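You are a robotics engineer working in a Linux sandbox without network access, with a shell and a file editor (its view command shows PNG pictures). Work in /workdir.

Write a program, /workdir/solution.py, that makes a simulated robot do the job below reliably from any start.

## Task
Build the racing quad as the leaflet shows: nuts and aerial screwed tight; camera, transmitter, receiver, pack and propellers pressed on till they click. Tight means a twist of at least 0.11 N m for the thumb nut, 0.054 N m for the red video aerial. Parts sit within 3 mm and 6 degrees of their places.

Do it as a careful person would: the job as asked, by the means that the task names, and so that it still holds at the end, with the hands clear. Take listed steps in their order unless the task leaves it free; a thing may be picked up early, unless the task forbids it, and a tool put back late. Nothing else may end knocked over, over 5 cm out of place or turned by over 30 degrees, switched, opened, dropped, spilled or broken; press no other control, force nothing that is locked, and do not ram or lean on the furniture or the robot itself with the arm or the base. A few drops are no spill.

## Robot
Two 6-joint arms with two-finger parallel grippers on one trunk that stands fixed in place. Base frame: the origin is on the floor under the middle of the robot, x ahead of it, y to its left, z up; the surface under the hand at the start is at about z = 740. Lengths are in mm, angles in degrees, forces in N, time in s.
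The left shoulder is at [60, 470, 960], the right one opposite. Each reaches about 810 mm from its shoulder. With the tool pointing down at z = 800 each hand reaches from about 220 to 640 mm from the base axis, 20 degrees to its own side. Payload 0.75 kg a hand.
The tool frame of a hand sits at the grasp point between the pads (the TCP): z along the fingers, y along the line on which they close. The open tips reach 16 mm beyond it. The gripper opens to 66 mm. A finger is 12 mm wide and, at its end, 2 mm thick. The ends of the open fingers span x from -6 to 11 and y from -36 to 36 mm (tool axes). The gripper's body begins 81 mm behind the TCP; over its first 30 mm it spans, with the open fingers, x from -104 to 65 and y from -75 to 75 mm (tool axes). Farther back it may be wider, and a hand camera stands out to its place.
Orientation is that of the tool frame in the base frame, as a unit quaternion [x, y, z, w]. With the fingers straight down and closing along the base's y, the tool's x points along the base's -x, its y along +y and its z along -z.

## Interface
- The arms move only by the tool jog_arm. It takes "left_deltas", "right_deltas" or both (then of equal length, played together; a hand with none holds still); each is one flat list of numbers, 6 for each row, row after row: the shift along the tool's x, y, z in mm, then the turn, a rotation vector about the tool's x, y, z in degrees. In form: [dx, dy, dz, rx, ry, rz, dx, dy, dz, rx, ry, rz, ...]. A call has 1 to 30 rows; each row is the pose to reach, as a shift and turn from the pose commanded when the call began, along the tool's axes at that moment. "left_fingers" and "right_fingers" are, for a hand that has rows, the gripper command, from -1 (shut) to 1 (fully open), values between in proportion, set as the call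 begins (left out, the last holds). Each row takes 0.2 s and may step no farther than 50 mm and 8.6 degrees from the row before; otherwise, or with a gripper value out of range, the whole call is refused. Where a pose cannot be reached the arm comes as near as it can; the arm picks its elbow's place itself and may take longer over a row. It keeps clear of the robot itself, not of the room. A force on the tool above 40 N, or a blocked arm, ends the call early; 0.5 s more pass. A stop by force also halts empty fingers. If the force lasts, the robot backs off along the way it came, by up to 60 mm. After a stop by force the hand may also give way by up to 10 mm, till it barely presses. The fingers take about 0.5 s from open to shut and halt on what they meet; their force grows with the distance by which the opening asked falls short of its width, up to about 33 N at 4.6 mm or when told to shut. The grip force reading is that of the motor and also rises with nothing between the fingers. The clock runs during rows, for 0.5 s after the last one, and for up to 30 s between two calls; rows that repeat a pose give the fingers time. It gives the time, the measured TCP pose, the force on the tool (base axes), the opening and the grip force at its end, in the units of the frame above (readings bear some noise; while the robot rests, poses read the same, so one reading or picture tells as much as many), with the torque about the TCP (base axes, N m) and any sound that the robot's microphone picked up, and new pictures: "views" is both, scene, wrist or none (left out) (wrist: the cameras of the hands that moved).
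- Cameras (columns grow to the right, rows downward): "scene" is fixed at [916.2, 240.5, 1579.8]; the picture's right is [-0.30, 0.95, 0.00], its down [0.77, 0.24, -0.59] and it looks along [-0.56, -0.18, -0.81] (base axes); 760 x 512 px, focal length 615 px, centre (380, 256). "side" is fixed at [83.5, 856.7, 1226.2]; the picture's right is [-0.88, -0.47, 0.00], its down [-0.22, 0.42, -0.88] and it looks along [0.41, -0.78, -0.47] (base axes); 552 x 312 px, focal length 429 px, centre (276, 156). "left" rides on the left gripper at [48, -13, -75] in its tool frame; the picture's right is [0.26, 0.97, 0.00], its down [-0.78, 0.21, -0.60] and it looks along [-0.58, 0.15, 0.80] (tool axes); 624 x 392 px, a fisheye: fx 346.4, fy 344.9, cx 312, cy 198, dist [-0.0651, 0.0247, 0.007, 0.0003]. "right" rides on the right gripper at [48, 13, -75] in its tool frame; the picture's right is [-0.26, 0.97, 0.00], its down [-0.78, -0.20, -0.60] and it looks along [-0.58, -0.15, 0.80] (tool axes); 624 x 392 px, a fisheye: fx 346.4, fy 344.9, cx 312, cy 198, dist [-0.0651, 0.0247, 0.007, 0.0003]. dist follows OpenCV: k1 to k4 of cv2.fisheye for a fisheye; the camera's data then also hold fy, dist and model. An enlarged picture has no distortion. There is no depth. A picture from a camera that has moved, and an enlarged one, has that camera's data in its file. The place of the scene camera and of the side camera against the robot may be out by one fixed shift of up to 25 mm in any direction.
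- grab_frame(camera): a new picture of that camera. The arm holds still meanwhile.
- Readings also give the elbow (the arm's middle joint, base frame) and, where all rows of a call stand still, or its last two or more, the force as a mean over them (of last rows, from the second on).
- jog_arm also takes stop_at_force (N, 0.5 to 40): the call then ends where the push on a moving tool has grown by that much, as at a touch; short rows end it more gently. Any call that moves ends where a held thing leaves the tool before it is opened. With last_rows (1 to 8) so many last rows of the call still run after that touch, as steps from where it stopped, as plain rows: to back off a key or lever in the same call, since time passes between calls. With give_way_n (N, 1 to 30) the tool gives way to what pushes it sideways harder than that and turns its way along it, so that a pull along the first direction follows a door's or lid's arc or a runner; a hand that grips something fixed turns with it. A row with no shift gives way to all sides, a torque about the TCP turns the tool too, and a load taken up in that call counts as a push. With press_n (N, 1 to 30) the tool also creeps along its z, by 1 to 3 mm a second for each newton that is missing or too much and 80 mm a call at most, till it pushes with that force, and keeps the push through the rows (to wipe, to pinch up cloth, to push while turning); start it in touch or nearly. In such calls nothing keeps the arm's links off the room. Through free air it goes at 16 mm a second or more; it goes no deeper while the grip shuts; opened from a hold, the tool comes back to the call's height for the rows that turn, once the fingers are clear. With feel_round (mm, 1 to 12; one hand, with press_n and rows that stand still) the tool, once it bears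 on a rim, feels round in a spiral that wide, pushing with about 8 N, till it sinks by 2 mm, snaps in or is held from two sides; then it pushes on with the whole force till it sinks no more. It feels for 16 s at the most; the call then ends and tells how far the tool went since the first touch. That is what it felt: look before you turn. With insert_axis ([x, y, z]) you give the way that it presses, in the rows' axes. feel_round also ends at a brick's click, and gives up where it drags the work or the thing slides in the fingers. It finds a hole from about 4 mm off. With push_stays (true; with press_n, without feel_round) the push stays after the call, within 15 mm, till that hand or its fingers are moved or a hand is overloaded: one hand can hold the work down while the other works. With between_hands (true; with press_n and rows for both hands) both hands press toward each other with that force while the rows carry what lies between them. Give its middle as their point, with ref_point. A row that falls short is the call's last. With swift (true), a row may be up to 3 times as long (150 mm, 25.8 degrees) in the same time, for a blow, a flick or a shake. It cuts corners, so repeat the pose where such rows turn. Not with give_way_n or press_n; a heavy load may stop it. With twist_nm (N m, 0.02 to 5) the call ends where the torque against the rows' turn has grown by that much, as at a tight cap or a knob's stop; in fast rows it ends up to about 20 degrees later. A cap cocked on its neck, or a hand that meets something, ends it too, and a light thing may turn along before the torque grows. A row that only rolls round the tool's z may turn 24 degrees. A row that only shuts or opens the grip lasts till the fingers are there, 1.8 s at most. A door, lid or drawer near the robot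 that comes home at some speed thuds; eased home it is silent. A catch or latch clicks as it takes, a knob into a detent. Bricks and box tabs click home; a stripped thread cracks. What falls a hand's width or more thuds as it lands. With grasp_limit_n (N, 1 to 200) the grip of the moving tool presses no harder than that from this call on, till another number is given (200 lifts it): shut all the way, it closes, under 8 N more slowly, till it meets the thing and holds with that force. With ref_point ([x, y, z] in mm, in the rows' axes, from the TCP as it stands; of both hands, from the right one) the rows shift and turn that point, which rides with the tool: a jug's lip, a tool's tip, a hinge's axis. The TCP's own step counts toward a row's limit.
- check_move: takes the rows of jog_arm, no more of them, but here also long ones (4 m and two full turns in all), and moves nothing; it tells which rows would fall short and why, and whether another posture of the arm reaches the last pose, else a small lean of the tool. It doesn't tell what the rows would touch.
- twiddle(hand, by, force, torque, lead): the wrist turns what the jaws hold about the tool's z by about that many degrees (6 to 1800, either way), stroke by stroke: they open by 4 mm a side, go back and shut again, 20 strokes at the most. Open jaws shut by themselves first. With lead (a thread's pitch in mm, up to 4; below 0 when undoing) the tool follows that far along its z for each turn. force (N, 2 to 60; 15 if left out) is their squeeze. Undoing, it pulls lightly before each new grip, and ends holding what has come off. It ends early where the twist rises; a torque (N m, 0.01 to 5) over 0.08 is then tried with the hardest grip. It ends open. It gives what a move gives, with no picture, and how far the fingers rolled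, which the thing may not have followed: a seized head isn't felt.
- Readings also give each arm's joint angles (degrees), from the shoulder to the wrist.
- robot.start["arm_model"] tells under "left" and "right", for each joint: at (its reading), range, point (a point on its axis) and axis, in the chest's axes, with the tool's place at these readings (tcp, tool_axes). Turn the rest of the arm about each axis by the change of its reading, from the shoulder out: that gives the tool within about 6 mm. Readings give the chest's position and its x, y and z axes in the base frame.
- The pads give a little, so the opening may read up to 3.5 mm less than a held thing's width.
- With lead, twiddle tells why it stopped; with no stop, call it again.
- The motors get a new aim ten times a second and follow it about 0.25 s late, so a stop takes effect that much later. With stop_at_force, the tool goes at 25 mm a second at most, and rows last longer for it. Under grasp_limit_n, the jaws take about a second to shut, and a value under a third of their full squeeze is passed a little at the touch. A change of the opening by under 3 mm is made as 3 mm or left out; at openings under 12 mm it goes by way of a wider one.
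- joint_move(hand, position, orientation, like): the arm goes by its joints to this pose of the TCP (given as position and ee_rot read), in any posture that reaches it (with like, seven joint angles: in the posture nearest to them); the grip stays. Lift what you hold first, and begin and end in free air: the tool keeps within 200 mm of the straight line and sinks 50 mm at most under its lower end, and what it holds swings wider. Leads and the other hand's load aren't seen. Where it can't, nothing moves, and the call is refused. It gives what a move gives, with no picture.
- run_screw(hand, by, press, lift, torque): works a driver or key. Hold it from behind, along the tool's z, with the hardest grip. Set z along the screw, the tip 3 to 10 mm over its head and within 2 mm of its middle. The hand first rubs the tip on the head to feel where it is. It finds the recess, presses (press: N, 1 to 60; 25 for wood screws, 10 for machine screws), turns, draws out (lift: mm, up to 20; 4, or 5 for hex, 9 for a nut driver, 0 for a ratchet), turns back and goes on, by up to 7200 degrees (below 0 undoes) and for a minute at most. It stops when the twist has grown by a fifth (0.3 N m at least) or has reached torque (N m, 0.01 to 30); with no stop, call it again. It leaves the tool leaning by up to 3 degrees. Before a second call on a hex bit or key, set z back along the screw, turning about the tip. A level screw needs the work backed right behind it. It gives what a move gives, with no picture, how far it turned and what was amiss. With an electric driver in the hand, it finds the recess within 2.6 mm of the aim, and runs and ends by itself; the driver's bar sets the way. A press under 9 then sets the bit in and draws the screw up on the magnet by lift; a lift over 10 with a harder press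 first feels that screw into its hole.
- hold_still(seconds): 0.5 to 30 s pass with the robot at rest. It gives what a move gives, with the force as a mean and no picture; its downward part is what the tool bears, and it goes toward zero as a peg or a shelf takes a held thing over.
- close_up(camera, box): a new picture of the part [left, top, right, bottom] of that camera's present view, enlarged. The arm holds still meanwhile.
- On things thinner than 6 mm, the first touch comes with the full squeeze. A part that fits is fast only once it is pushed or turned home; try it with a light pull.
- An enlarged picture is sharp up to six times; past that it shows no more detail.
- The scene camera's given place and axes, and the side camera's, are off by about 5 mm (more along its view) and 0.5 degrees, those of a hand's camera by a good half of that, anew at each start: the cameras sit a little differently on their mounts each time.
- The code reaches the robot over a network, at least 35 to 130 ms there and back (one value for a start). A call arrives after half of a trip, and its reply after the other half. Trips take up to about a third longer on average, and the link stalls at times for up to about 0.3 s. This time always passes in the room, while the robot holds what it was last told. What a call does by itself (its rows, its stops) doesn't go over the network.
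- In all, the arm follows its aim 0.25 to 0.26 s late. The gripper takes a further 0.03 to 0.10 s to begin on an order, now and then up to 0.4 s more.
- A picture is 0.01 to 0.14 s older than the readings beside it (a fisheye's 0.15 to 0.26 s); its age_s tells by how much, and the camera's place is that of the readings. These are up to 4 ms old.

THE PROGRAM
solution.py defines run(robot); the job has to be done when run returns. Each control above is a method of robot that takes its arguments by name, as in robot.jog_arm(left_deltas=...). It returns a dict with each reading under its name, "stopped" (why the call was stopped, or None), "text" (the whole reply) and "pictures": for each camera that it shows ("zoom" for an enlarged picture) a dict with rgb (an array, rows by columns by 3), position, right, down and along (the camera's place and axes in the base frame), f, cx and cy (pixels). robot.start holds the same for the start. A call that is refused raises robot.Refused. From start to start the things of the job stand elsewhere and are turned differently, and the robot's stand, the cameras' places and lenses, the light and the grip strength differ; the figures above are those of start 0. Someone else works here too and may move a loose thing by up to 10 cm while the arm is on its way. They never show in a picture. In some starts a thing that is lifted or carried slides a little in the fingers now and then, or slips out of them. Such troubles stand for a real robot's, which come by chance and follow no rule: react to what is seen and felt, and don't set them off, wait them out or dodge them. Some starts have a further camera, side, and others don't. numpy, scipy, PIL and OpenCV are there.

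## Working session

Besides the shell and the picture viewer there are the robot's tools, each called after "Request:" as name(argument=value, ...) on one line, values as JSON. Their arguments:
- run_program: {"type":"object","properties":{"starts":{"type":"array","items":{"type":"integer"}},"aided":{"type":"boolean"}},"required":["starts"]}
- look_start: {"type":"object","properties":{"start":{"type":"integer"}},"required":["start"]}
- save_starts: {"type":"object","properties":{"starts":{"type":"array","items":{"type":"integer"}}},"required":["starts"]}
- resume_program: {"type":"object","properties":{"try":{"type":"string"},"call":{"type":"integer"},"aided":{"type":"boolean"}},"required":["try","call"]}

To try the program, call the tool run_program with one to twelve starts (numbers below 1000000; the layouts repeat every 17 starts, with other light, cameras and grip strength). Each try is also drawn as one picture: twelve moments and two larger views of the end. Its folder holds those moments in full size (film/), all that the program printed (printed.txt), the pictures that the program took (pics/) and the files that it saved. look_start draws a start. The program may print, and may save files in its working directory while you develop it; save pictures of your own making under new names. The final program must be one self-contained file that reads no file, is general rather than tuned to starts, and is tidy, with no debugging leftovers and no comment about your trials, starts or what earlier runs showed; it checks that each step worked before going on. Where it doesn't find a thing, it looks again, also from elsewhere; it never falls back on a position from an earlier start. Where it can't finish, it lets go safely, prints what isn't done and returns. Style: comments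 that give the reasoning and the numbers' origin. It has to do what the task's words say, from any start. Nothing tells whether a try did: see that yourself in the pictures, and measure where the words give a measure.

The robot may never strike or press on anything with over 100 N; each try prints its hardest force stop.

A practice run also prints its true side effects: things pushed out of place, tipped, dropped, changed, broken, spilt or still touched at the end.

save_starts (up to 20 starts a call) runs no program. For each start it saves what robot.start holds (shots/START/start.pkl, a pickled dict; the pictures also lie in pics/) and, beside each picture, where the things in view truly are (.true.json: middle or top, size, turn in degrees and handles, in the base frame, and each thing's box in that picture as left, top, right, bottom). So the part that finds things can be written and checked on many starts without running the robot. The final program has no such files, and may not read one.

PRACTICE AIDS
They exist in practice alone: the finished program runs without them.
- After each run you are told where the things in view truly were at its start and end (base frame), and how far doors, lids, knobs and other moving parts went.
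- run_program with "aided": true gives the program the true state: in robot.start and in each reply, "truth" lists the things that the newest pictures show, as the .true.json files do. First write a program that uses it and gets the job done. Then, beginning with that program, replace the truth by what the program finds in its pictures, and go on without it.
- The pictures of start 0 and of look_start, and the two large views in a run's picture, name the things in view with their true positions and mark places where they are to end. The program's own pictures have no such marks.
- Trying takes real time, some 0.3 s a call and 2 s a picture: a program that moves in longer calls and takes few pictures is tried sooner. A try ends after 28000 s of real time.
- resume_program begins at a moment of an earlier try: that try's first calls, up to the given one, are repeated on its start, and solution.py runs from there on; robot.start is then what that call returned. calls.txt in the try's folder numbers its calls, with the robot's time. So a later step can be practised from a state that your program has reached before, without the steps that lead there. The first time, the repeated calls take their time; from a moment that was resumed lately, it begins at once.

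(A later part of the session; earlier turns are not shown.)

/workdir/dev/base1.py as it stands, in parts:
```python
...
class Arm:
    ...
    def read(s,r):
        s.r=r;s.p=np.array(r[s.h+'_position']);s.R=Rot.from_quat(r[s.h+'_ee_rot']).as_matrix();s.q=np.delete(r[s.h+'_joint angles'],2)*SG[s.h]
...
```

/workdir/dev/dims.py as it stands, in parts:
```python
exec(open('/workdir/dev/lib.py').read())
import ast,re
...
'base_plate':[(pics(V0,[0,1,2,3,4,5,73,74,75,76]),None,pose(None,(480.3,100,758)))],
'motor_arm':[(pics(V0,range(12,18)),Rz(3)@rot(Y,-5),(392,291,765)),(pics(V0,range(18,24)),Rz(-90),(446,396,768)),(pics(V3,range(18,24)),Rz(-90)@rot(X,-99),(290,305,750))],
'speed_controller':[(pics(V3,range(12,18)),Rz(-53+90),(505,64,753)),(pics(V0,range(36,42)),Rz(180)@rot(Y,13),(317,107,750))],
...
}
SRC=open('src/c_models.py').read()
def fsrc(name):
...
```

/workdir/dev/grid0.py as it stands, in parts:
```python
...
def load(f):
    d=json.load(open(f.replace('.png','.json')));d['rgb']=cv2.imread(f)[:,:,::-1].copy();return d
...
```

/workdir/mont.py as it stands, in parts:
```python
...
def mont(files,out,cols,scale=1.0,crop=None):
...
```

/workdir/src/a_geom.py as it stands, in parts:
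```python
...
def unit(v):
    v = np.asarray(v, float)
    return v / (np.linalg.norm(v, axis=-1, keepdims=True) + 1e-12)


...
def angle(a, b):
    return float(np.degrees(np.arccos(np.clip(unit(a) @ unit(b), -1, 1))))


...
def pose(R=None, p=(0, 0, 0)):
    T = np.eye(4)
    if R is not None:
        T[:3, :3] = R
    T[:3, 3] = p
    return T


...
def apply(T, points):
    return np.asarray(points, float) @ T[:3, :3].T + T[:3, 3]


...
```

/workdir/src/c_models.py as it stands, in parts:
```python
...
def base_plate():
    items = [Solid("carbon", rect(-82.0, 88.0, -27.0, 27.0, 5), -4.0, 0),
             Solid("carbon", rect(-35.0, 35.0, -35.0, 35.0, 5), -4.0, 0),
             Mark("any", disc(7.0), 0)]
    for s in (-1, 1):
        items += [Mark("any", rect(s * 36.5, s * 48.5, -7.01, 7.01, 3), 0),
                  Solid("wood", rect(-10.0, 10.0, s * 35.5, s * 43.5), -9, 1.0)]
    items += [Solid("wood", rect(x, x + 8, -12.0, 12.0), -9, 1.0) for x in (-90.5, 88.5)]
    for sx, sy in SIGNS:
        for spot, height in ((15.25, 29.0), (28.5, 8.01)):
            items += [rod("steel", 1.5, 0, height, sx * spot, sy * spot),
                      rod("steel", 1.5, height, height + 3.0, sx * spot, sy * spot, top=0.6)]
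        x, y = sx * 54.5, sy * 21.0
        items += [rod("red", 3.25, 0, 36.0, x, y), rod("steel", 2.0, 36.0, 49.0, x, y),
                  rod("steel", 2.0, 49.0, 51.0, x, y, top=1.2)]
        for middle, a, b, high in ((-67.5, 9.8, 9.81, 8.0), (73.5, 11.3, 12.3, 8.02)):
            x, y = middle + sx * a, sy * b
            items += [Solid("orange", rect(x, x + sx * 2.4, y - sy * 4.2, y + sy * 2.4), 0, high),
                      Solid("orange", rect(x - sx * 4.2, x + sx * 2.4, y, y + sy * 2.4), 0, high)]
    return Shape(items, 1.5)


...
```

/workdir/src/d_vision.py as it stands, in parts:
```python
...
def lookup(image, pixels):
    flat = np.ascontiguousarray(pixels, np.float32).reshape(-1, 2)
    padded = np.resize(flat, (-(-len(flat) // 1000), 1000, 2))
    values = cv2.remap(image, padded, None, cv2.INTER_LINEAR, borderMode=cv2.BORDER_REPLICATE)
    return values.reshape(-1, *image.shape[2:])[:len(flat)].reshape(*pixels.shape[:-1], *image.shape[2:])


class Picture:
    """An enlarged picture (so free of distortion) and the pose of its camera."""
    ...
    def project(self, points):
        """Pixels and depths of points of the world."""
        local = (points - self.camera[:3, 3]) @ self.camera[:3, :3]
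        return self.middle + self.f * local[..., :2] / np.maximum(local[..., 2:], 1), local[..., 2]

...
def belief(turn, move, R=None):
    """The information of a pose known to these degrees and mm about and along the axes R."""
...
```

```bash
cd /workdir && cat dev/base1.py dev/grid0.py dev/cal1.py dev/idlib.py mont.py truth.py dev/views3.py; cat solution.py | tail -50
```

```text
import numpy as np, cv2, pickle, time
from scipy.spatial.transform import Rotation as Rot
def rot(axis,deg):
    return Rot.from_rotvec(np.radians(deg)*np.array(axis,float)/np.linalg.norm(axis)).as_matrix()
X,Y,Z=np.eye(3)
DOWN=np.diag([-1.,1,-1])
SH={'left':np.array([60,470,960.]),'right':np.array([60,-470,960.])}
SG={'left':np.array([-1,1,1,-1,1,-1.]),'right':np.ones(6)}
LO=np.array([-175,-104,2,-175,-105,-175.]);HI=np.array([175,70,178,175,126,175.])
def fk(h,q):
    R=rot(Z,q[0])@rot(Y,q[1]);p=SH[h]+R@[59.55,0,300];R=R@rot(Y,q[2]);p=p+R@[0,0,300]
    R=R@rot(Z,q[3])@rot(Y,q[4])@rot(Z,q[5]);return p+R@[0,0,199.8],R
def ik(h,p,R):
    w=p-199.8*R[:,2]-SH[h];r=np.hypot(w[0],w[1]);L1=np.hypot(59.55,300);ph=np.arctan2(59.55,300)
    c=(w@w-L1**2-300**2)/(2*L1*300)
    if abs(c)>.99: return None
    e=np.arccos(c);a1=np.degrees(np.arctan2(w[1],w[0]))
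    q2=np.degrees(np.arctan2(r,w[2])-np.arctan2(300*np.sin(e),L1+300*c)-ph);q4=np.degrees(e+ph)
    M=(rot(Z,a1)@rot(Y,q2+q4)).T@R
    q=np.array([a1,q2,q4,np.degrees(np.arctan2(M[1,2],M[0,2])),np.degrees(np.arccos(M[2,2])),np.degrees(np.arctan2(M[2,1],-M[2,0]))])
    return q if (q>LO+2).all() and (q<HI-2).all() else None
def ori(yaw,lean=0):
    return rot(Z,yaw)@rot(Y,-lean)@DOWN
def azim(h,p):
    d=np.array(p)-SH[h]; return np.degrees(np.arctan2(d[1],d[0]))
LOG=[]
class Arm:
    def __init__(s,robot,h):
        s.robot=robot;s.h=h;s.read(robot.start);s.cp=s.p.copy();s.cR=s.R.copy();s.cq=ik(h,s.p,s.R)
    def read(s,r):
        s.r=r;s.p=np.array(r[s.h+'_position']);s.R=Rot.from_quat(r[s.h+'_ee_rot']).as_matrix();s.q=np.delete(r[s.h+'_joint angles'],2)*SG[s.h]
    def rows(s,qs,tag='',**kw):
        rows=[]
        for q in qs:
            p,R=fk(s.h,q);rows.append(np.r_[s.cR.T@(p-s.cp),Rot.from_matrix(s.cR.T@R).as_rotvec(degrees=True)])
        if 'fingers' in kw: kw[s.h+'_fingers']=kw.pop('fingers')
        r=s.robot.jog_arm(**{s.h+'_deltas':[float(v) for v in np.ravel(rows)]},**kw)
        s.cp=p;s.cR=R;s.cq=np.array(q);s.read(r)
        LOG.append(dict(k='move',tag=tag,h=s.h,cq=s.cq,q=s.q,p=s.p,R=s.R,t=r['time_s'],F=r[s.h+'_ft_force'],T=r[s.h+'_torque'],w=r[s.h+'_grip_width'],st=r['stopped']))
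        if r['stopped']: print('STOP',r['stopped'])
        return r
    def goq(s,q,hold=1,**kw):
        for n in range(1,80):
            P=[fk(s.h,s.cq+(q-s.cq)*i/n) for i in range(n+1)]
            if all(np.linalg.norm(a[0]-b[0])<42 and np.degrees(Rot.from_matrix(a[1].T@b[1]).magnitude())<8.3 for a,b in zip(P,P[1:])): break
        Q=[s.cq+(q-s.cq)*min(1,(i+1)/n) for i in range(n+hold)]
        while len(Q)>20: s.rows(Q[:18]);Q=Q[18:]
        return s.rows(Q,**kw)
    def goto(s,p,R,**kw):
        return s.goq(ik(s.h,np.array(p,float),R),**kw)
    def view(s,t,dist,yaw,lean=0):
        sg=1 if s.h=='left' else -1
        c=np.array([48,-13*sg,-75.]);a=np.array([-.58,.15*sg,.80]);a/=np.linalg.norm(a)
        az=azim(s.h,t)
        for extra in range(0,31,5):
            R=rot(rot(Z,az)@Y,-extra)@ori(yaw,lean)
            p=np.array(t)-R@(c+a*dist);q=ik(s.h,p,R)
            if q is not None: return q
    def zoom(s,cx=312,cy=198,half=100,tag=''):
        z=s.robot.close_up(camera=s.h,box=[int(cx-half),int(cy-half),int(cx+half),int(cy+half)])['pictures']['zoom']
        LOG.append(dict(k='pic',tag=tag,h=s.h,q=s.q,p=s.p,R=s.R,pic=z));return z
import numpy as np, cv2, json, pickle, sys
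from scipy.spatial.transform import Rotation as Rot
def load(f):
    d=json.load(open(f.replace('.png','.json')));d['rgb']=cv2.imread(f)[:,:,::-1].copy();return d
def campose(d):
    R=np.array([d['right'],d['down'],d['along']],float).T
    u,_,v=np.linalg.svd(R);return u@v,np.array(d['position'],float)
def rv(w): return Rot.from_rotvec(w).as_matrix()
def ridges(d,dist):
    im=d['rgb'].astype(np.float32)
    g=np.log(im.mean(2)+8)
    s=float(np.clip(.55*d['f']/dist,1.3,4))
    b=cv2.GaussianBlur(g,(0,0),s)
    gx=cv2.Sobel(b,cv2.CV_32F,1,0)/8;gy=cv2.Sobel(b,cv2.CV_32F,0,1)/8
    xx=cv2.Sobel(gx,cv2.CV_32F,1,0)/8;yy=cv2.Sobel(gy,cv2.CV_32F,0,1)/8;xy=cv2.Sobel(gx,cv2.CV_32F,0,1)/8
    root=np.sqrt((xx-yy)**2+4*xy**2);lam=(xx+yy-root)/2
    c=cv2.GaussianBlur(im,(0,0),3);sat=(c.max(2)-c.min(2))/(c.max(2)+1)
    bad=(np.hypot(gx,gy)*s>.06)|(sat>.28)|(c.mean(2)<60)
    k=int(4*s)|1
    bad=cv2.dilate(bad.astype(np.uint8),np.ones((k,k),np.uint8))>0
    bad[:6]=bad[-6:]=True;bad[:,:6]=bad[:,-6:]=True
    st=-lam*s*s
    v,u=np.nonzero((st>.003)&~bad)
    th=.5*np.arctan2(2*xy[v,u],(xx-yy)[v,u])+np.pi/2
    n=np.c_[np.cos(th),np.sin(th)]
    t=-(gx[v,u]*n[:,0]+gy[v,u]*n[:,1])/lam[v,u]
    ok=np.abs(t)<.6
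    P=(np.c_[u,v]+t[:,None]*n)[ok];w=np.minimum(st[v,u][ok],.015)
    return P,n[ok],w
def gridpose(d,R,c,pitch,z0=749.,span=7.,origin=(0,0),dbg=False):
    h=c[2]-z0;dist=h/max(.4,-R[2,2])
    P,n,w=ridges(d,dist)
    ray=lambda P:np.c_[(P[:,0]-d['cx'])/d['f'],(P[:,1]-d['cy'])/d['f'],np.ones(len(P))]
    a=ray(P);r=a@R.T;r2=ray(P+np.c_[-n[:,1],n[:,0]])@R.T
    t=r2[:,:2]/r2[:,2:]-r[:,:2]/r[:,2:];t/=np.linalg.norm(t,axis=1)[:,None]
    ok=(r[:,2]<-.45*np.linalg.norm(r,axis=1))
    fam=[np.nonzero(ok&(np.abs(t[:,k])<.3))[0] for k in (0,1)]
    if min(map(len,fam))<100: return None
    A=np.radians(np.arange(-span,span+.01,.5));S=np.zeros((2,len(A),len(A)))
    for k in (0,1):
        i=fam[k];i=i[np.argsort(-w[i])[:2500]];q=r[i]
        for ig,g in enumerate(A):
            qq=q@rv([0,0,g]).T
            sg=1 if k==0 else -1
            z=qq[:,2]*np.cos(A)[:,None]+sg*qq[:,1-k]*np.sin(A)[:,None]
            u=np.clip(qq[:,k]/-z*h/1.0+600,0,1198)+1200*np.arange(len(A))[:,None]
            ui=u.astype(int);f=u-ui;W=np.broadcast_to(w[i],u.shape)
            H=np.bincount(ui.ravel(),(W*(1-f)).ravel(),1200*len(A))+np.bincount(ui.ravel()+1,(W*f).ravel(),1200*len(A))
            H=H.reshape(len(A),-1)
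            S[k,ig]=((H-cv2.blur(H,(9,1)))**2).sum(1)
        S[k]/=S[k].max()
    ig=np.argmax(S[0].max(1)+S[1].max(1))
    R=rv([A[S[0,ig].argmax()],A[S[1,ig].argmax()],0])@rv([0,0,A[ig]])@R
    r=a@R.T;U=r[:,:2]/-r[:,2:]
    hs=h*np.arange(.85,1.15,.003)
    F=[(w[fam[k]]*np.exp(2j*np.pi*(U[fam[k],k]*hs[:,None])/pitch)).sum(1) for k in (0,1)]
    i=np.argmax(abs(F[0])+abs(F[1]))
    c=c.copy();c[2]=z0+hs[i]
    for k in (0,1):
        x=origin[k]-np.angle(F[k][i])/2/np.pi*pitch;c[k]=x+pitch*np.round((c[k]-x)/pitch)
    idx=np.r_[fam[0],fam[1]];K=np.r_[np.zeros(len(fam[0]),int),np.ones(len(fam[1]),int)];a=a[idx];w=w[idx];I=np.arange(len(idx))
    for sc in (3,2,1.5,1,.7,.5,.5,.4,.4):
        r=a@R.T;L=(z0-c[2])/r[:,2];Xw=c+r*L[:,None]
        e=(Xw[I,K]-np.array(origin)[K]+pitch/2)%pitch-pitch/2
        N=np.eye(3)[K].copy();N[:,2]=-r[I,K]/r[:,2]
        J=np.c_[np.cross(r*L[:,None],N),N]
        W=w*np.clip(1-(e/sc/1.5)**2,0,1)**2
        H=J.T@(J*W[:,None]);x=-np.linalg.solve(H,J.T@(W*e))
        R=rv(x[:3])@R;c=c+x[3:]
    inl=np.abs(e)<.5
    return R,c,dict(n=[int(inl[K==k].sum()) for k in (0,1)],frac=round(w[inl].sum()/w.sum(),2),rms=round(e[inl].std(),3),H=H/W.mean(),P=P[idx],inl=inl)
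if __name__=='__main__':
    np.set_printoptions(precision=2,suppress=True,linewidth=200)
    import time
    L=pickle.load(open('runs/006_start3/log.pkl','rb'))
    for l in L:
        if l['k']=='pic' and l['tag']=='grid':
            R,c=campose(l['pic'])
            for pitch in (20,25):
                t=time.time();o=gridpose(l['pic'],R,c,pitch)
                if o: print(pitch,l['h'],Rot.from_matrix(o[0]@R.T).as_rotvec(degrees=True),o[1]-c,o[2]['n'],o[2]['frac'],o[2]['rms'],round(time.time()-t,2))
import sys;sys.path.insert(0,'dev')
from grid0 import *
from base1 import fk,ik,rot,SH,X,Y,Z
from scipy.optimize import least_squares
import os,glob
np.set_printoptions(precision=2,suppress=True,linewidth=200)
out=pickle.load(open('dev/cal0.pkl','rb'))
if 0 not in out:
    st=pickle.load(open('shots/0/start.pkl','rb'));D=[]
    for i,f in enumerate(sorted(glob.glob('runs/005_start0/pics/*zoom.png'))):
        h='left' if i<48 else 'right';d=load(f);R,c=campose(d)
        R0,c0=campose(st['pictures'][h]);p0=np.array(st[h+'_position']);T0=Rot.from_quat(st[h+'_ee_rot']).as_matrix()
        Rm=T0.T@R0;cm=T0.T@(c0-p0);T=R@Rm.T;p=c-T@cm
        try: o=gridpose(d,R,c,20.)
        except Exception: o=None
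        q=ik(h,p,T)
        if o and q is not None and o[2]['frac']>.5 and min(o[2]['n'])>1000: D.append(dict(h=h,tag='grid',i=i,q=q,p=p,R=T,Rc=R,c=c,Rg=o[0],cg=o[1],frac=o[2]['frac']))
    out[0]=D;pickle.dump(out,open('dev/cal0.pkl','wb'))
def levers(h,q):
    R=rot(Z,q[0]);a2=R@Y;R=R@rot(Y,q[1]);e=R@[59.55,0,300];R=R@rot(Y,q[2]);w=e+R@[0,0,300];a4=R@Z
    R=R@rot(Z,q[3]);a5=R@Y;R=R@rot(Y,q[4]);t=w+R@[0,0,100]
    g=-Z;tq=lambda o,a,pts:sum(m*np.cross(x-o,g)@a for m,x in pts)/1000
    P=[(.8,e*.6),(.5,(e+w)/2),(.9,t)]
    return np.array([tq(0,a2,P),tq(e,a2,P[1:]),tq(w,a4,P[2:]),tq(w,a5,P[2:])])*9.81
def model(x,d):
    q=d['q']+x[:6];q[[1,2,3,4]]+=x[6:10]*levers(d['h'],d['q'])
    q=q+x[21:27]*(d['q']-[0,30,90,0,70,0])/57.3
    p,R=fk(d['h'],q);p0,R0=fk(d['h'],d['q'])
    p=p+(d['p']-p0)
    Rm=R0.T@d['Rc'];cm=R0.T@(d['c']-d['p'])
    Rc=R@rv(np.radians(x[10:13]))@Rm;c=p+R@(cm+x[13:16])
    B=rv(np.radians([x[19],x[20],0]))
    return B@Rc,SH[d['h']]+B@(c-SH[d['h']])+x[16:19]
def fit(D,sig,org):
    def res(x,xy):
        r=[]
        for d in D:
            R,c=model(x,d);e=d['cg']-c+[org[0],org[1],0];e[:2]=((e[:2]+10)%20-10)*xy
            r+=list(Rot.from_matrix(d['Rg']@R.T).as_rotvec(degrees=True)/.1)+list(e/.4)
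        return np.r_[r,x/sig]
    x=np.zeros(len(sig))
    for xy in (0,.1,1):
        x=least_squares(res,x,args=(xy,),loss='soft_l1',x_scale=sig,max_nfev=8).x
    r=res(x,1)[:-len(sig)].reshape(-1,6)*[.1,.1,.1,.4,.4,.4]
    return x,r
for name,sig in (('off+sag+mount',np.r_[[3]*6,[.5]*4,[.4]*3,[2]*3,[.01]*3,[.01]*2,[.01]*6]),('+base',np.r_[[3]*6,[.5]*4,[.4]*3,[2]*3,[5]*3,[.5]*2,[.01]*6]),('+gain',np.r_[[3]*6,[.5]*4,[.4]*3,[2]*3,[.01]*3,[.01]*2,[1]*6])):
  print(name)
  for s,org in ((0,(0,0)),(3,(0,10)),(4,(10,0)),(9,(10,10))):
    for h in ('left','right'):
        D=[d for d in out[s] if d['h']==h and d['tag']=='grid']
        x,r=fit(D,sig,org)
        print(s,h,len(D),np.median(abs(r),0)*1.48,x[:6],x[6:10],x[10:13],x[13:16],x[16:21] if name=='+base' else x[21:] if name=='+gain' else '')
import pickle,numpy as np,sys,cv2
sys.path.insert(0,'dev')
from base1 import *
from scipy.optimize import least_squares
np.set_printoptions(precision=2,suppress=True,linewidth=200,floatmode='fixed',sign=' ')
def fine(l):
    def r(q):
        p,R=fk(l['h'],q);return np.r_[(q-l['q'])/.03,(p-l['p'])/.06,Rot.from_matrix(R@l['R'].T).as_rotvec(degrees=True)/.04]
    return least_squares(r,l['q']).x
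def jac(h,q):
    p,R=fk(h,q);J=np.zeros((6,6))
    for j in range(6):
        p2,R2=fk(h,q+np.eye(6)[j]*1e-3);J[:,j]=np.r_[(p2-p)/1000,Rot.from_matrix(R2@R.T).as_rotvec()]/np.radians(1e-3)
    return J
def plot(series,w=400,h=300):
    im=np.full((h,w,3),255,np.uint8);xs=np.concatenate([s[0] for s in series]);ys=np.concatenate([s[1] for s in series])
    x0,x1,y0,y1=xs.min(),xs.max(),ys.min(),ys.max()
    f=lambda x,y:(int(30+(x-x0)/(x1-x0+1e-9)*(w-40)),int(h-20-(y-y0)/(y1-y0+1e-9)*(h-30)))
    for (x,y),c in zip(series,[(255,0,0),(0,0,255),(0,150,0),(0,0,0),(200,0,200),(0,160,200)]):
        P=[f(a,b) for a,b in zip(x,y)];cv2.polylines(im,[np.array(P)],False,c,1,cv2.LINE_AA)
        for p in P: cv2.circle(im,p,2,c,-1)
    for t,p in ((y1,(0,12)),(y0,(0,h-22)),(x0,(25,h-4)),(x1,(w-45,h-4))): cv2.putText(im,f'{t:.2f}',p,0,.4,(0,0,0))
    return im
import sys,cv2,numpy as np
def mont(files,out,cols,scale=1.0,crop=None):
    ims=[]
    for f in files:
        im=cv2.imread(f) if isinstance(f,str) else f
        if crop: im=im[crop[1]:crop[3],crop[0]:crop[2]]
        if scale!=1: im=cv2.resize(im,None,fx=scale,fy=scale,interpolation=cv2.INTER_AREA if scale<1 else cv2.INTER_CUBIC)
        ims.append(im)
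    h=max(i.shape[0] for i in ims);w=max(i.shape[1] for i in ims)
    rows=(len(ims)+cols-1)//cols
    M=np.zeros((h*rows,w*cols,3),np.uint8)
    for k,i in enumerate(ims):
        M[k//cols*h:k//cols*h+i.shape[0],k%cols*w:k%cols*w+i.shape[1]]=i
    cv2.imwrite(out,M)
if __name__=='__main__':
    mont(sys.argv[4:],sys.argv[1],int(sys.argv[2]),float(sys.argv[3]))
import json,glob
def truth(s):
    T={}
    for f in glob.glob(f'/workdir/shots/{s}/pics/*.true.json'):
        for t in json.load(open(f))['things']:
            T[(t['name'],tuple(t['centre']))]=t
    return [T[k] for k in sorted(T)]
import sys;sys.path.insert(0,'dev')
src=open('dev/cal1.py').read();exec(src[:src.index("for name,sig in")])
sig=np.r_[[3]*6,[.5]*4,[.4]*3,[2]*3,[5]*3,[.5]*2,[.01]*6]
XS={h:fit([d for d in out[3] if d['h']==h and d['tag']=='grid'],sig,(0,10))[0] for h in ('left','right')}
V=[]
for l in pickle.load(open('runs/007_start3/log.pkl','rb'))+pickle.load(open('runs/006_start3/log.pkl','rb')):
    if l['k']!='pic' or l['tag'] in('side','back'): continue
    d=dict(l['pic']);R,c=campose(d);R,c=model(XS[l['h']],dict(l,Rc=R,c=c));g=False
    try:
        o=gridpose(d,R,c,20.,span=1.5,origin=(0,10))
        if o and o[2]['frac']>.5 and min(o[2]['n'])>700 and np.linalg.norm(o[1]-c)<6: R,c=o[:2];g=True
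    except Exception: pass
    d.update(R=R,c=c,grid=g,h=l['h'],tag=l['tag']);V.append(d)
print([(i,v['tag'],v['grid']) for i,v in enumerate(V) if not v['grid']],len(V))
pickle.dump(V,open('dev/views3.pkl','wb'))
    def read(s,r):
        s.r=r;s.p=np.array(r[s.h+'_position']);s.R=Rot.from_quat(r[s.h+'_ee_rot']).as_matrix();s.q=np.delete(r[s.h+'_joint angles'],2)*SG[s.h]
    def rows(s,qs,tag='',**kw):
        rows=[]
        for q in qs:
            p,R=fk(s.h,q);rows.append(np.r_[s.cR.T@(p-s.cp),Rot.from_matrix(s.cR.T@R).as_rotvec(degrees=True)])
        if 'fingers' in kw: kw[s.h+'_fingers']=kw.pop('fingers')
        r=s.robot.jog_arm(**{s.h+'_deltas':[float(v) for v in np.ravel(rows)]},**kw)
        s.cp=p;s.cR=R;s.cq=np.array(q);s.read(r)
        LOG.append(dict(k='move',tag=tag,h=s.h,cq=s.cq,q=s.q,p=s.p,R=s.R,t=r['time_s'],F=r[s.h+'_ft_force'],T=r[s.h+'_torque'],w=r[s.h+'_grip_width'],st=r['stopped']))
        if r['stopped']: print('STOP',r['stopped'])
        return r
    def goq(s,q,hold=1,**kw):
        for n in range(1,80):
            P=[fk(s.h,s.cq+(q-s.cq)*i/n) for i in range(n+1)]
            if all(np.linalg.norm(a[0]-b[0])<42 and np.degrees(Rot.from_matrix(a[1].T@b[1]).magnitude())<8.3 for a,b in zip(P,P[1:])): break
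        Q=[s.cq+(q-s.cq)*min(1,(i+1)/n) for i in range(n+hold)]
        while len(Q)>20: s.rows(Q[:18]);Q=Q[18:]
        return s.rows(Q,**kw)
    def goto(s,p,R,**kw):
        return s.goq(ik(s.h,np.array(p,float),R),**kw)
    def view(s,t,dist,yaw,lean=0):
        sg=1 if s.h=='left' else -1
        c=np.array([48,-13*sg,-75.]);a=np.array([-.58,.15*sg,.80]);a/=np.linalg.norm(a)
        az=azim(s.h,t)
        for extra in range(0,31,5):
            R=rot(rot(Z,az)@Y,-extra)@ori(yaw,lean)
            p=np.array(t)-R@(c+a*dist);q=ik(s.h,p,R)
            if q is not None: return q
    def zoom(s,cx=312,cy=198,half=100,tag=''):
        z=s.robot.close_up(camera=s.h,box=[int(cx-half),int(cy-half),int(cx+half),int(cy+half)])['pictures']['zoom']
        LOG.append(dict(k='pic',tag=tag,h=s.h,q=s.q,p=s.p,R=s.R,pic=z));return z
def run(robot):
  try:
    L=Arm(robot,'left');A=Arm(robot,'right');rng=np.random.default_rng(0)
    L.goto([250,400,1000],ori(0))
    p0=np.array([470,-80,880.]);R0=ori(30,15);A.goto(p0,R0);q0=A.cq.copy()
    up=ik('right',p0+[0,0,15],R0)-q0
    for tag,d,prof in (('all',[-.7,-2.5,-1.5,1.5,1.5,1.5],[1,1,.5,0,0,0,0]),('allslow',[-.7,-2.5,-1.5,1.5,1.5,1.5],[1,1,.7,.5,.35,.22,.12,.06,.02,0]),('allbig',[-2,-5,-3,4,4,4],[.5,1,1,.6,.3,.1,0]),('cartslow',up,[1,1,.9,.8,.7,.6,.5,.4,.3,.2,.1,0]),
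        ('wrist',[0,0,0,1.3,1.3,0],[1,1,0]),('wristbig',[0,0,0,2.5,2.5,0],[1,1,.5,0]),('wristslow',[0,0,0,1.5,1.5,0],[1,1,.75,.5,.25,0]),('cart',up,[1,1,.66,.33,0]),('j2',[0,-3,0,0,0,0],[1,1,.66,.33,0]),('j1',[-.7,0,0,0,0,0],[1,1,0])):
        d=np.array(d)
        for i in range(10):
            q=q0+rng.uniform(-.15,.15,6)*(d!=0)*(np.abs(d)>.5)
            A.rows([q+d*a for a in prof],tag=tag)
    for k in range(12):
        A.rows([q0+up,q0+up,q0+up/2,q0],tag='pre');A.rows([q0-up/3],tag='dn')
    for amp in (-.3,-.4,-.5,-.6,-.7,.3,.4,.5,.6,.7,.8,.9):
        for i in range(3): A.rows([q0+amp*np.eye(6)[4],q0],tag='pulse')
  finally:
    pickle.dump(LOG,open('log.pkl','wb'))
```

View /workdir/start0/pics/000_scene.png

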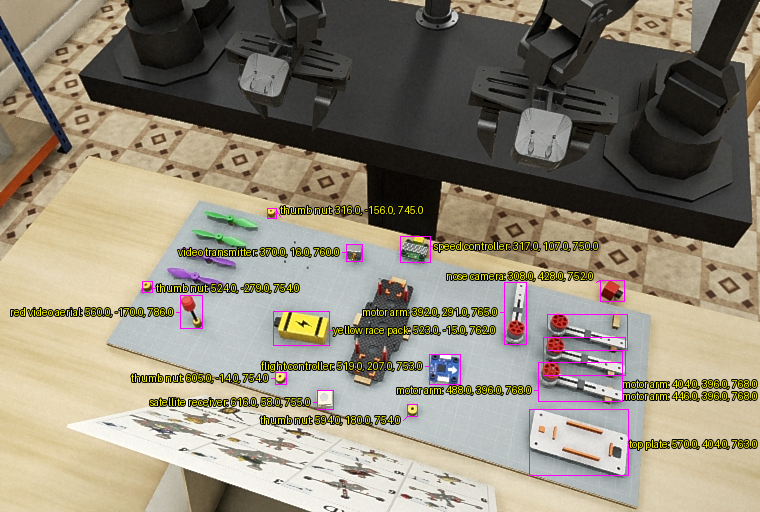

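View /workdir/runs/004_start0/pics/007_zoom.png

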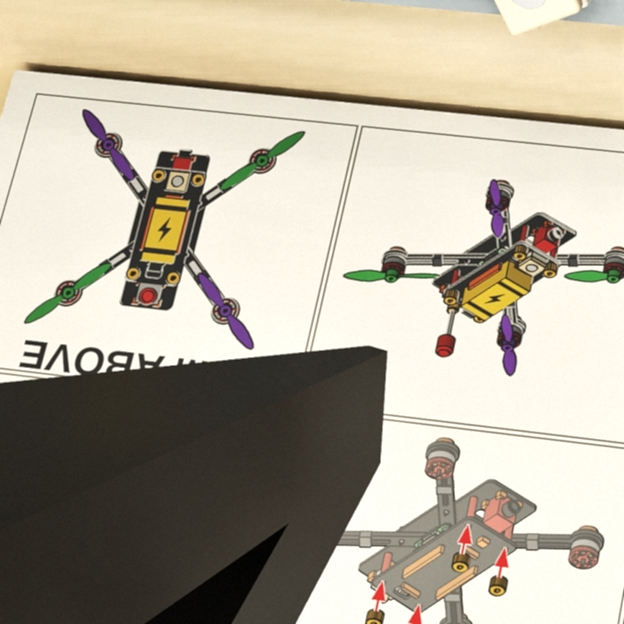

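```bash
cd /workdir && python3 - <<'E'
import re
s=open('src/c_models.py').read()
s=s.replace('((15.25, 29.0), (28.5, 8.01))','((15.25, 24.0), (28.5, 7.01))').replace('rod("red", 3.25, 0, 36.0, x, y), rod("steel", 2.0, 36.0, 49.0, x, y)','rod("red", 3.0001, 0, 30.0, x, y), rod("steel", 2.0, 30.0, 42.0, x, y)').replace('rod("steel", 2.0, 49.0, 51.0, x, y, top=1.2)','rod("steel", 2.0, 42.0, 44.0, x, y, top=1.2)').replace('9.81, 8.0), (73.5, 11.3, 12.3, 8.02)','9.81, 6.0), (72.4, 11.3, 12.3, 7.02)').replace('-4.0, 0)','-3.02, 0)').replace('-9, 1.0)','-9, 0.01)')
open('src/c_models.py','w').write(s)
E
time python3 dev/dims.py base_plate:0,1,2,3,4,5,6,7
```

```text
base_plate 0.01>-0.07 0.6>0.97 1.2>0.93 1.5>1.83 2.0>1.74 2.4>2.40 3.0>2.43 3.0001>2.98 3.02>2.57 4.2>4.43 6.0>6.05 7.0>6.86 7.01>6.88 7.02>7.06 9.8>10.03 9.81>10.06 10.0>9.96 11.3>11.33 12.0>11.96 12.3>12.36 15.25>15.32 21.0>21.06 24.0>24.97 27.0>27.15 28.5>28.43 30.0>29.48 35.0>35.24 35.5>35.79 36.5>36.36 42.0>42.48 43.5>43.68 44.0>43.49 48.5>48.15 54.5>54.26 67.5>67.35 72.4>72.40 82.0>82.59 88.0>88.64 88.5>88.99 90.5>91.06
    [480.17 100.18 757.9 ] [-0. -0.  1.] [0.67 0.65 0.67 0.61 0.68 0.67 0.66 0.66 0.63 0.65] [0.91 0.95 0.96 0.9  0.94 0.96 0.95 0.96 0.94 0.95]
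real	0m6.531s
user	0m6.210s
sys	0m0.298s
```

View /workdir/pics/m.png

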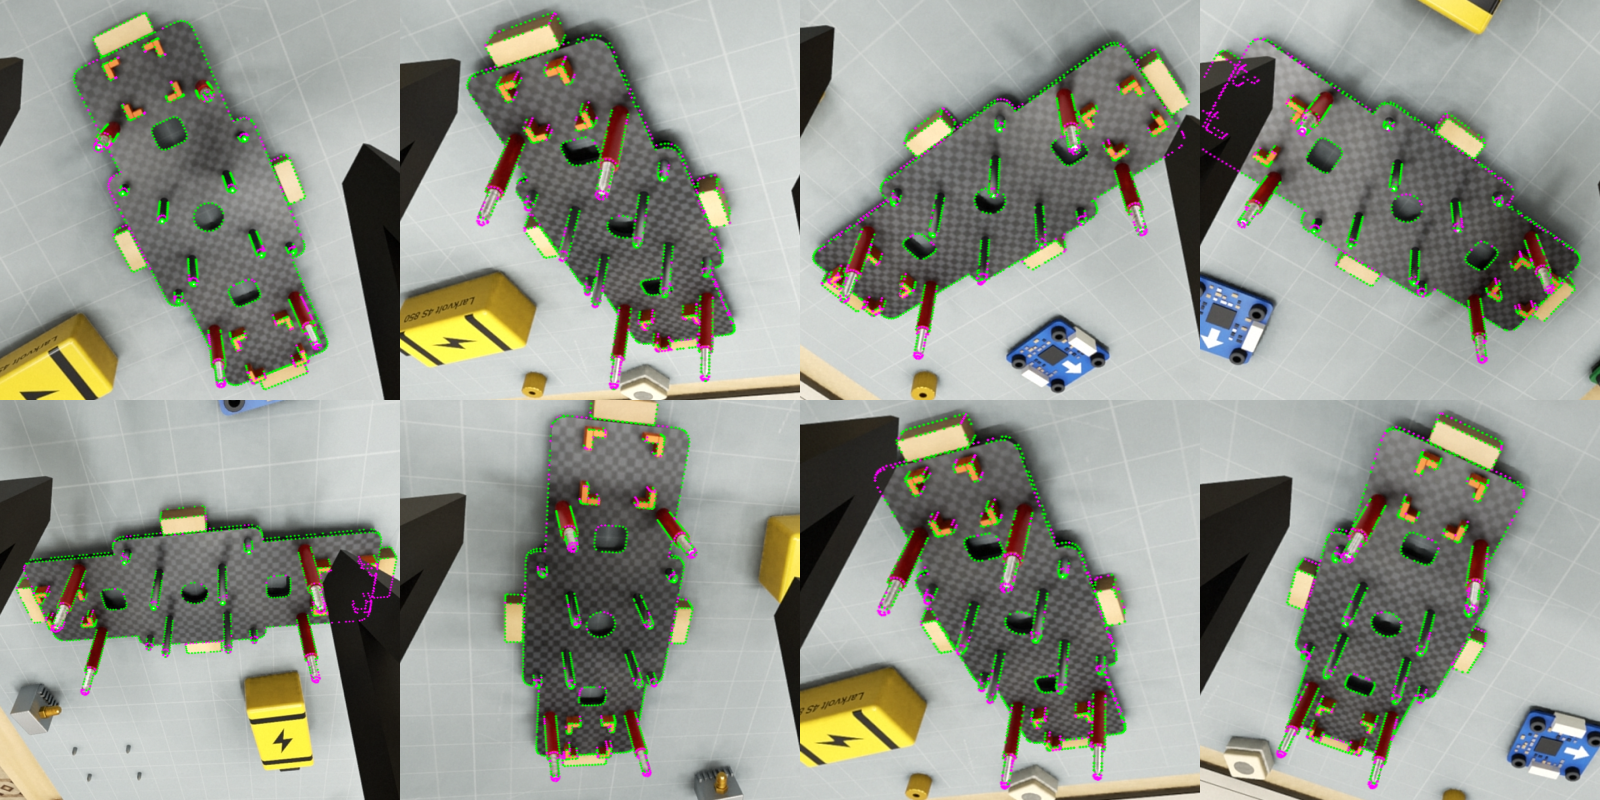

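```bash
cd /workdir && cat > dev/ruler.py <<'E'
exec(open('/workdir/dev/lib.py').read())
def side(p,T,x,y,z0,z1,half=8,ppm=10):
    """rectify the vertical plane through (x,y) facing the camera, with a ruler"""
    eye=apply(inv(T),p.camera[:3,3]);d=unit([eye[0]-x,eye[1]-y,0]);u=np.cross(Z,d)
    U,V=np.meshgrid(np.arange(-half,half,1/ppm),np.arange(z1,z0,-1/ppm))
    P=np.array([x,y,0])+U[...,None]*u+V[...,None]*Z
    im=lookup(p.rgb,p.project(apply(T,P))[0])[:,:,::-1].copy()
    for z in range(int(z0),int(z1)):
        r=int((z1-z)*ppm);cv2.line(im,(0,r),(14 if z%5==0 else 6,r),(0,255,255),1)
        if z%5==0: cv2.putText(im,str(z),(15,r+4),0,.4,(0,255,255))
    for k in range(-half,half): cv2.line(im,(int((k+half)*ppm),0),(int((k+half)*ppm),10 if k==0 else 5),(0,255,255),1)
    cv2.putText(im,f'{90-angle(eye-[x,y,z1/2],Z):.0f}',(im.shape[1]-24,24),0,.45,(0,0,255))
    return im
E
python3 - <<'E'
exec(open('/workdir/dev/ruler.py').read())
V0=pickle.load(open('dev/views0.pkl','rb'))
F=base_plate();ims=[]
for i in (1,2,4,5):
    p=Picture(V0[i],pose(V0[i]['R'],V0[i]['c']));T=fit(F,pose(None,(480.2,100.2,757.9)),[p],belief(.2,.5),1.5).T
    for x,y in ((54.3,21),(54.3,-21),(15.3,15.3),(15.3,-15.3),(28.4,28.4)): ims.append(side(p,T,x,y,-3,48,8,9))
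mont(ims,'pics/m.png',10)
E
```

```text
(no output)
```

View /workdir/pics/m.png

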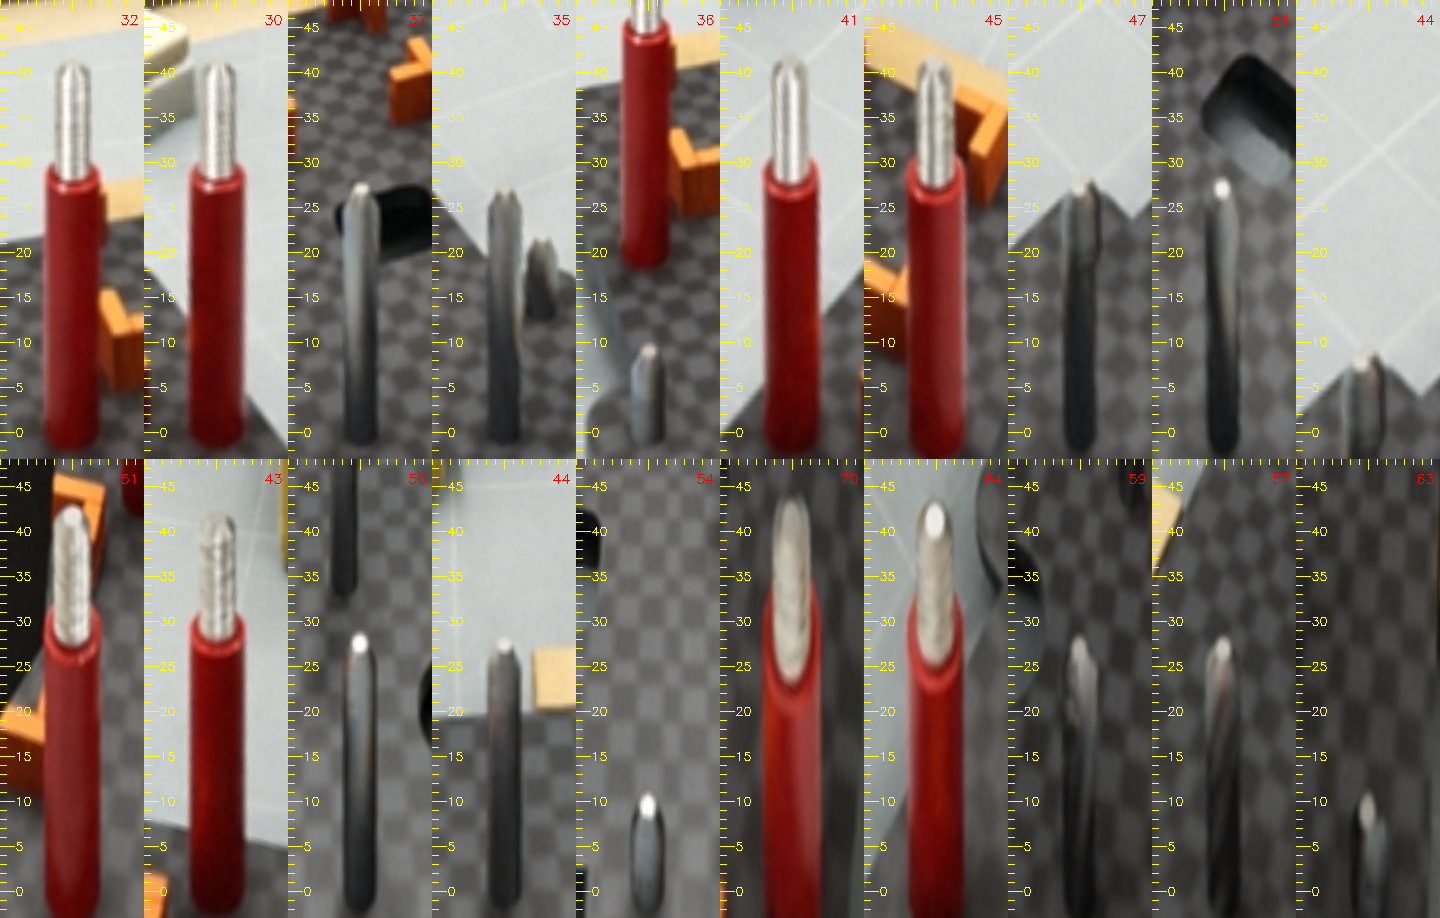

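```bash
cd /workdir && sed -i 's/Rz(-90)@rot(X,-99)/Rz(-90)@rot(X,99)/' dev/dims.py && time python3 dev/dims.py nose_camera:0,1,2,7 transmitter:1,2,7,8 thumb_nut:1,2 receiver:1,2
```

```text
nose_camera 6.5>6.61 9.5>9.43 9.51>9.43 15.0>14.99 18.5>18.29 24.0>23.85
    [305.53 425.24 739.81] [-0.    0.01  1.  ] [0.68 0.77 0.79 0.92 0.85 0.77] [0.79 0.76 0.85 0.93 0.88 0.79]
    [ 336.4  -118.02  758.51] [-0.31  0.95  0.01] [0.89 0.86 0.82 0.89 0.91 0.87] [0.92 0.87 0.92 0.95 0.97 0.94]
transmitter 0.7>0.71 2.0>1.92 2.5001>2.26 3.0>2.83 3.01>3.44 4.0>4.56 4.6>4.21 5.0>4.42 10.0>10.04 11.0>11.23 12.0>11.92 14.0>13.83 16.0>16.56 17.0>17.80 25.5>25.43 27.0>27.02
    [355.74  13.69 760.08] [ 0.98  0.17 -0.01] [0.89 0.88 0.78 0.8  0.87 0.83] [0.87 0.91 0.84 0.96 0.85 0.76]
    [446.96 138.88 759.63] [-0.99  0.11 -0.01] [0.87 0.76 0.75 0.72 0.71 0.81] [0.97 0.52 0.84 0.87 0.77 0.7 ]
thumb_nut 2.2>2.24 6.9>6.85 11.0>11.16
    [594.96 180.53 748.81] [-0. -0.  1.] [0.89 0.91 0.81 0.84] [0.95 0.95 0.75 0.83]
    [ 370.47 -120.04  748.8 ] [ 0. -0.  1.] [0.93 0.9  0.56 0.88 0.65 0.86] [0.92 0.92 0.36 0.9  0.49 0.96]
receiver 5.0>5.00? 9.0>7.62 10.0>10.64 11.0>11.02 13.0>12.58
    [508.44 160.69 748.64] [-0.01 -0.    1.  ] [0.63 0.7  0.71 0.68 0.72 0.67] [0.85 0.79 0.9  0.67 0.85 0.91]
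real	0m6.386s
user	0m5.668s
sys	0m0.687s
```

View /workdir/pics/m.png

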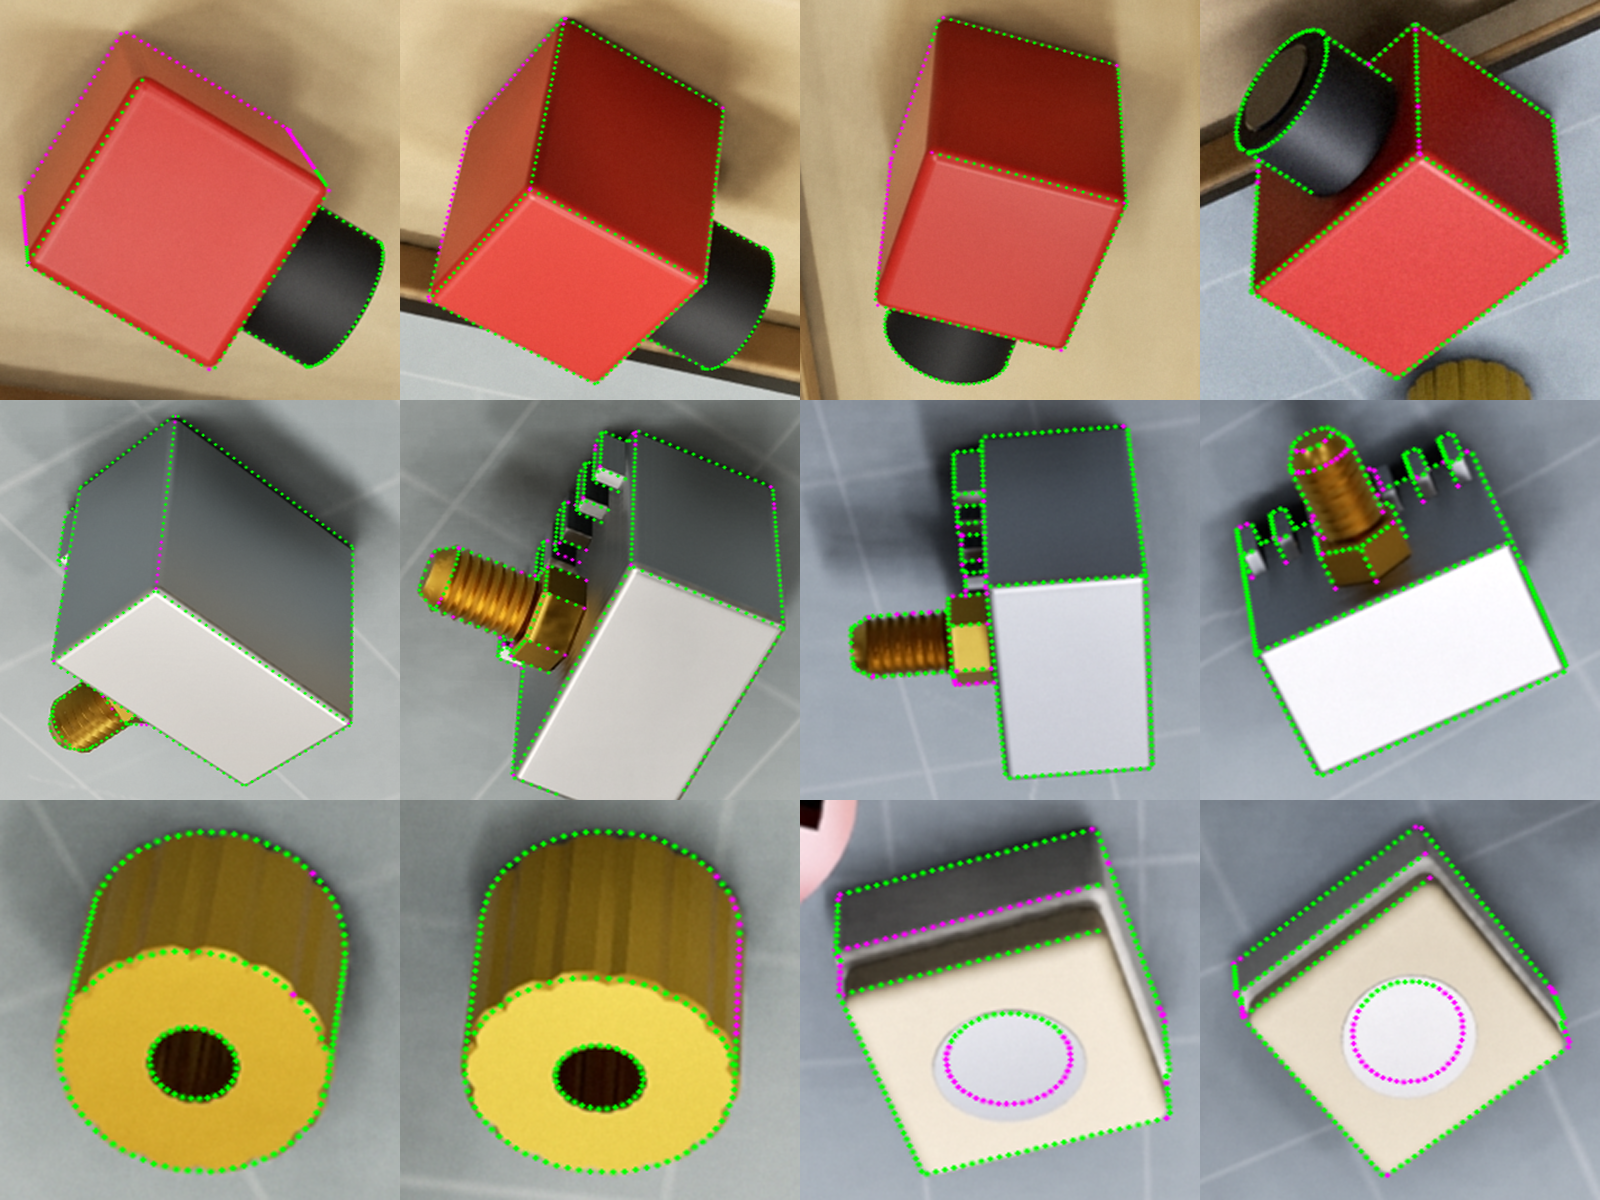

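```bash
cd /workdir && time python3 dev/dims.py top_plate:0,1,2,4 race_pack:1,2,3,4 aerial:1,2 propeller:1,2
```

```text
top_plate 2.3>2.21 3.0>3.15 4.0>3.95 8.0>7.80 8.01>7.81 9.0>9.32 12.0>11.75 17.5>17.57 19.0>19.96 20.5>20.66 21.0>21.14 28.0>28.22 29.0>27.97 31.0>32.03 34.0>34.40 40.0>40.28 42.0>42.46 43.0>41.73 46.0>46.11 54.0>54.11 54.5>54.16 56.0>56.05 62.0>63.22 63.0>62.26
    [570.78 405.98 756.83] [-0.  0.  1.] [0.82 0.82 0.88 0.86 0.87 0.84] [0.77 0.91 0.9  0.88 0.89 0.88]
race_pack 7.0>6.82 12.0>14.01 17.0>16.88 20.0>21.89 21.5>21.07 26.0>26.00 27.5>26.69 35.0>34.89 45.0>44.95
    [522.51 -10.02 749.02] [-0.  0.  1.] [0.83 0.81 0.65 0.81 0.8  0.8 ] [0.9  0.89 0.28 0.91 0.87 0.7 ]
aerial 2.2>2.34 3.5>5.14 5.5>5.93 5.51>6.04 9.0>9.03 12.0>12.73 14.0>14.40? 54.0>55.10 70.0>71.16 74.0>74.23
    [ 560.7  -170.41  749.11] [-0. -0.  1.] [0.84 0.86 0.81 0.87 0.87 0.78] [0.88 0.91 0.82 0.89 0.94 0.8 ]
propeller 0.4>-0.00 1.0>1.27 2.0>1.71 3.0>3.19 4.0>4.40 4.5>4.70 6.0>6.75 6.3>6.36 6.5>6.80 8.0>8.84 18.0>20.85? 20.0>21.12? 30.0>31.19? 42.0>43.80? 50.0>51.42
    [ 445.91 -210.64  757.09] [-0.01 -0.    1.  ] [0.32 0.32 0.34 0.3  0.34 0.32] [0.97 0.88 0.94 0.89 0.97 1.  ]
real	0m4.153s
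user	0m3.749s
sys	0m0.387s
```

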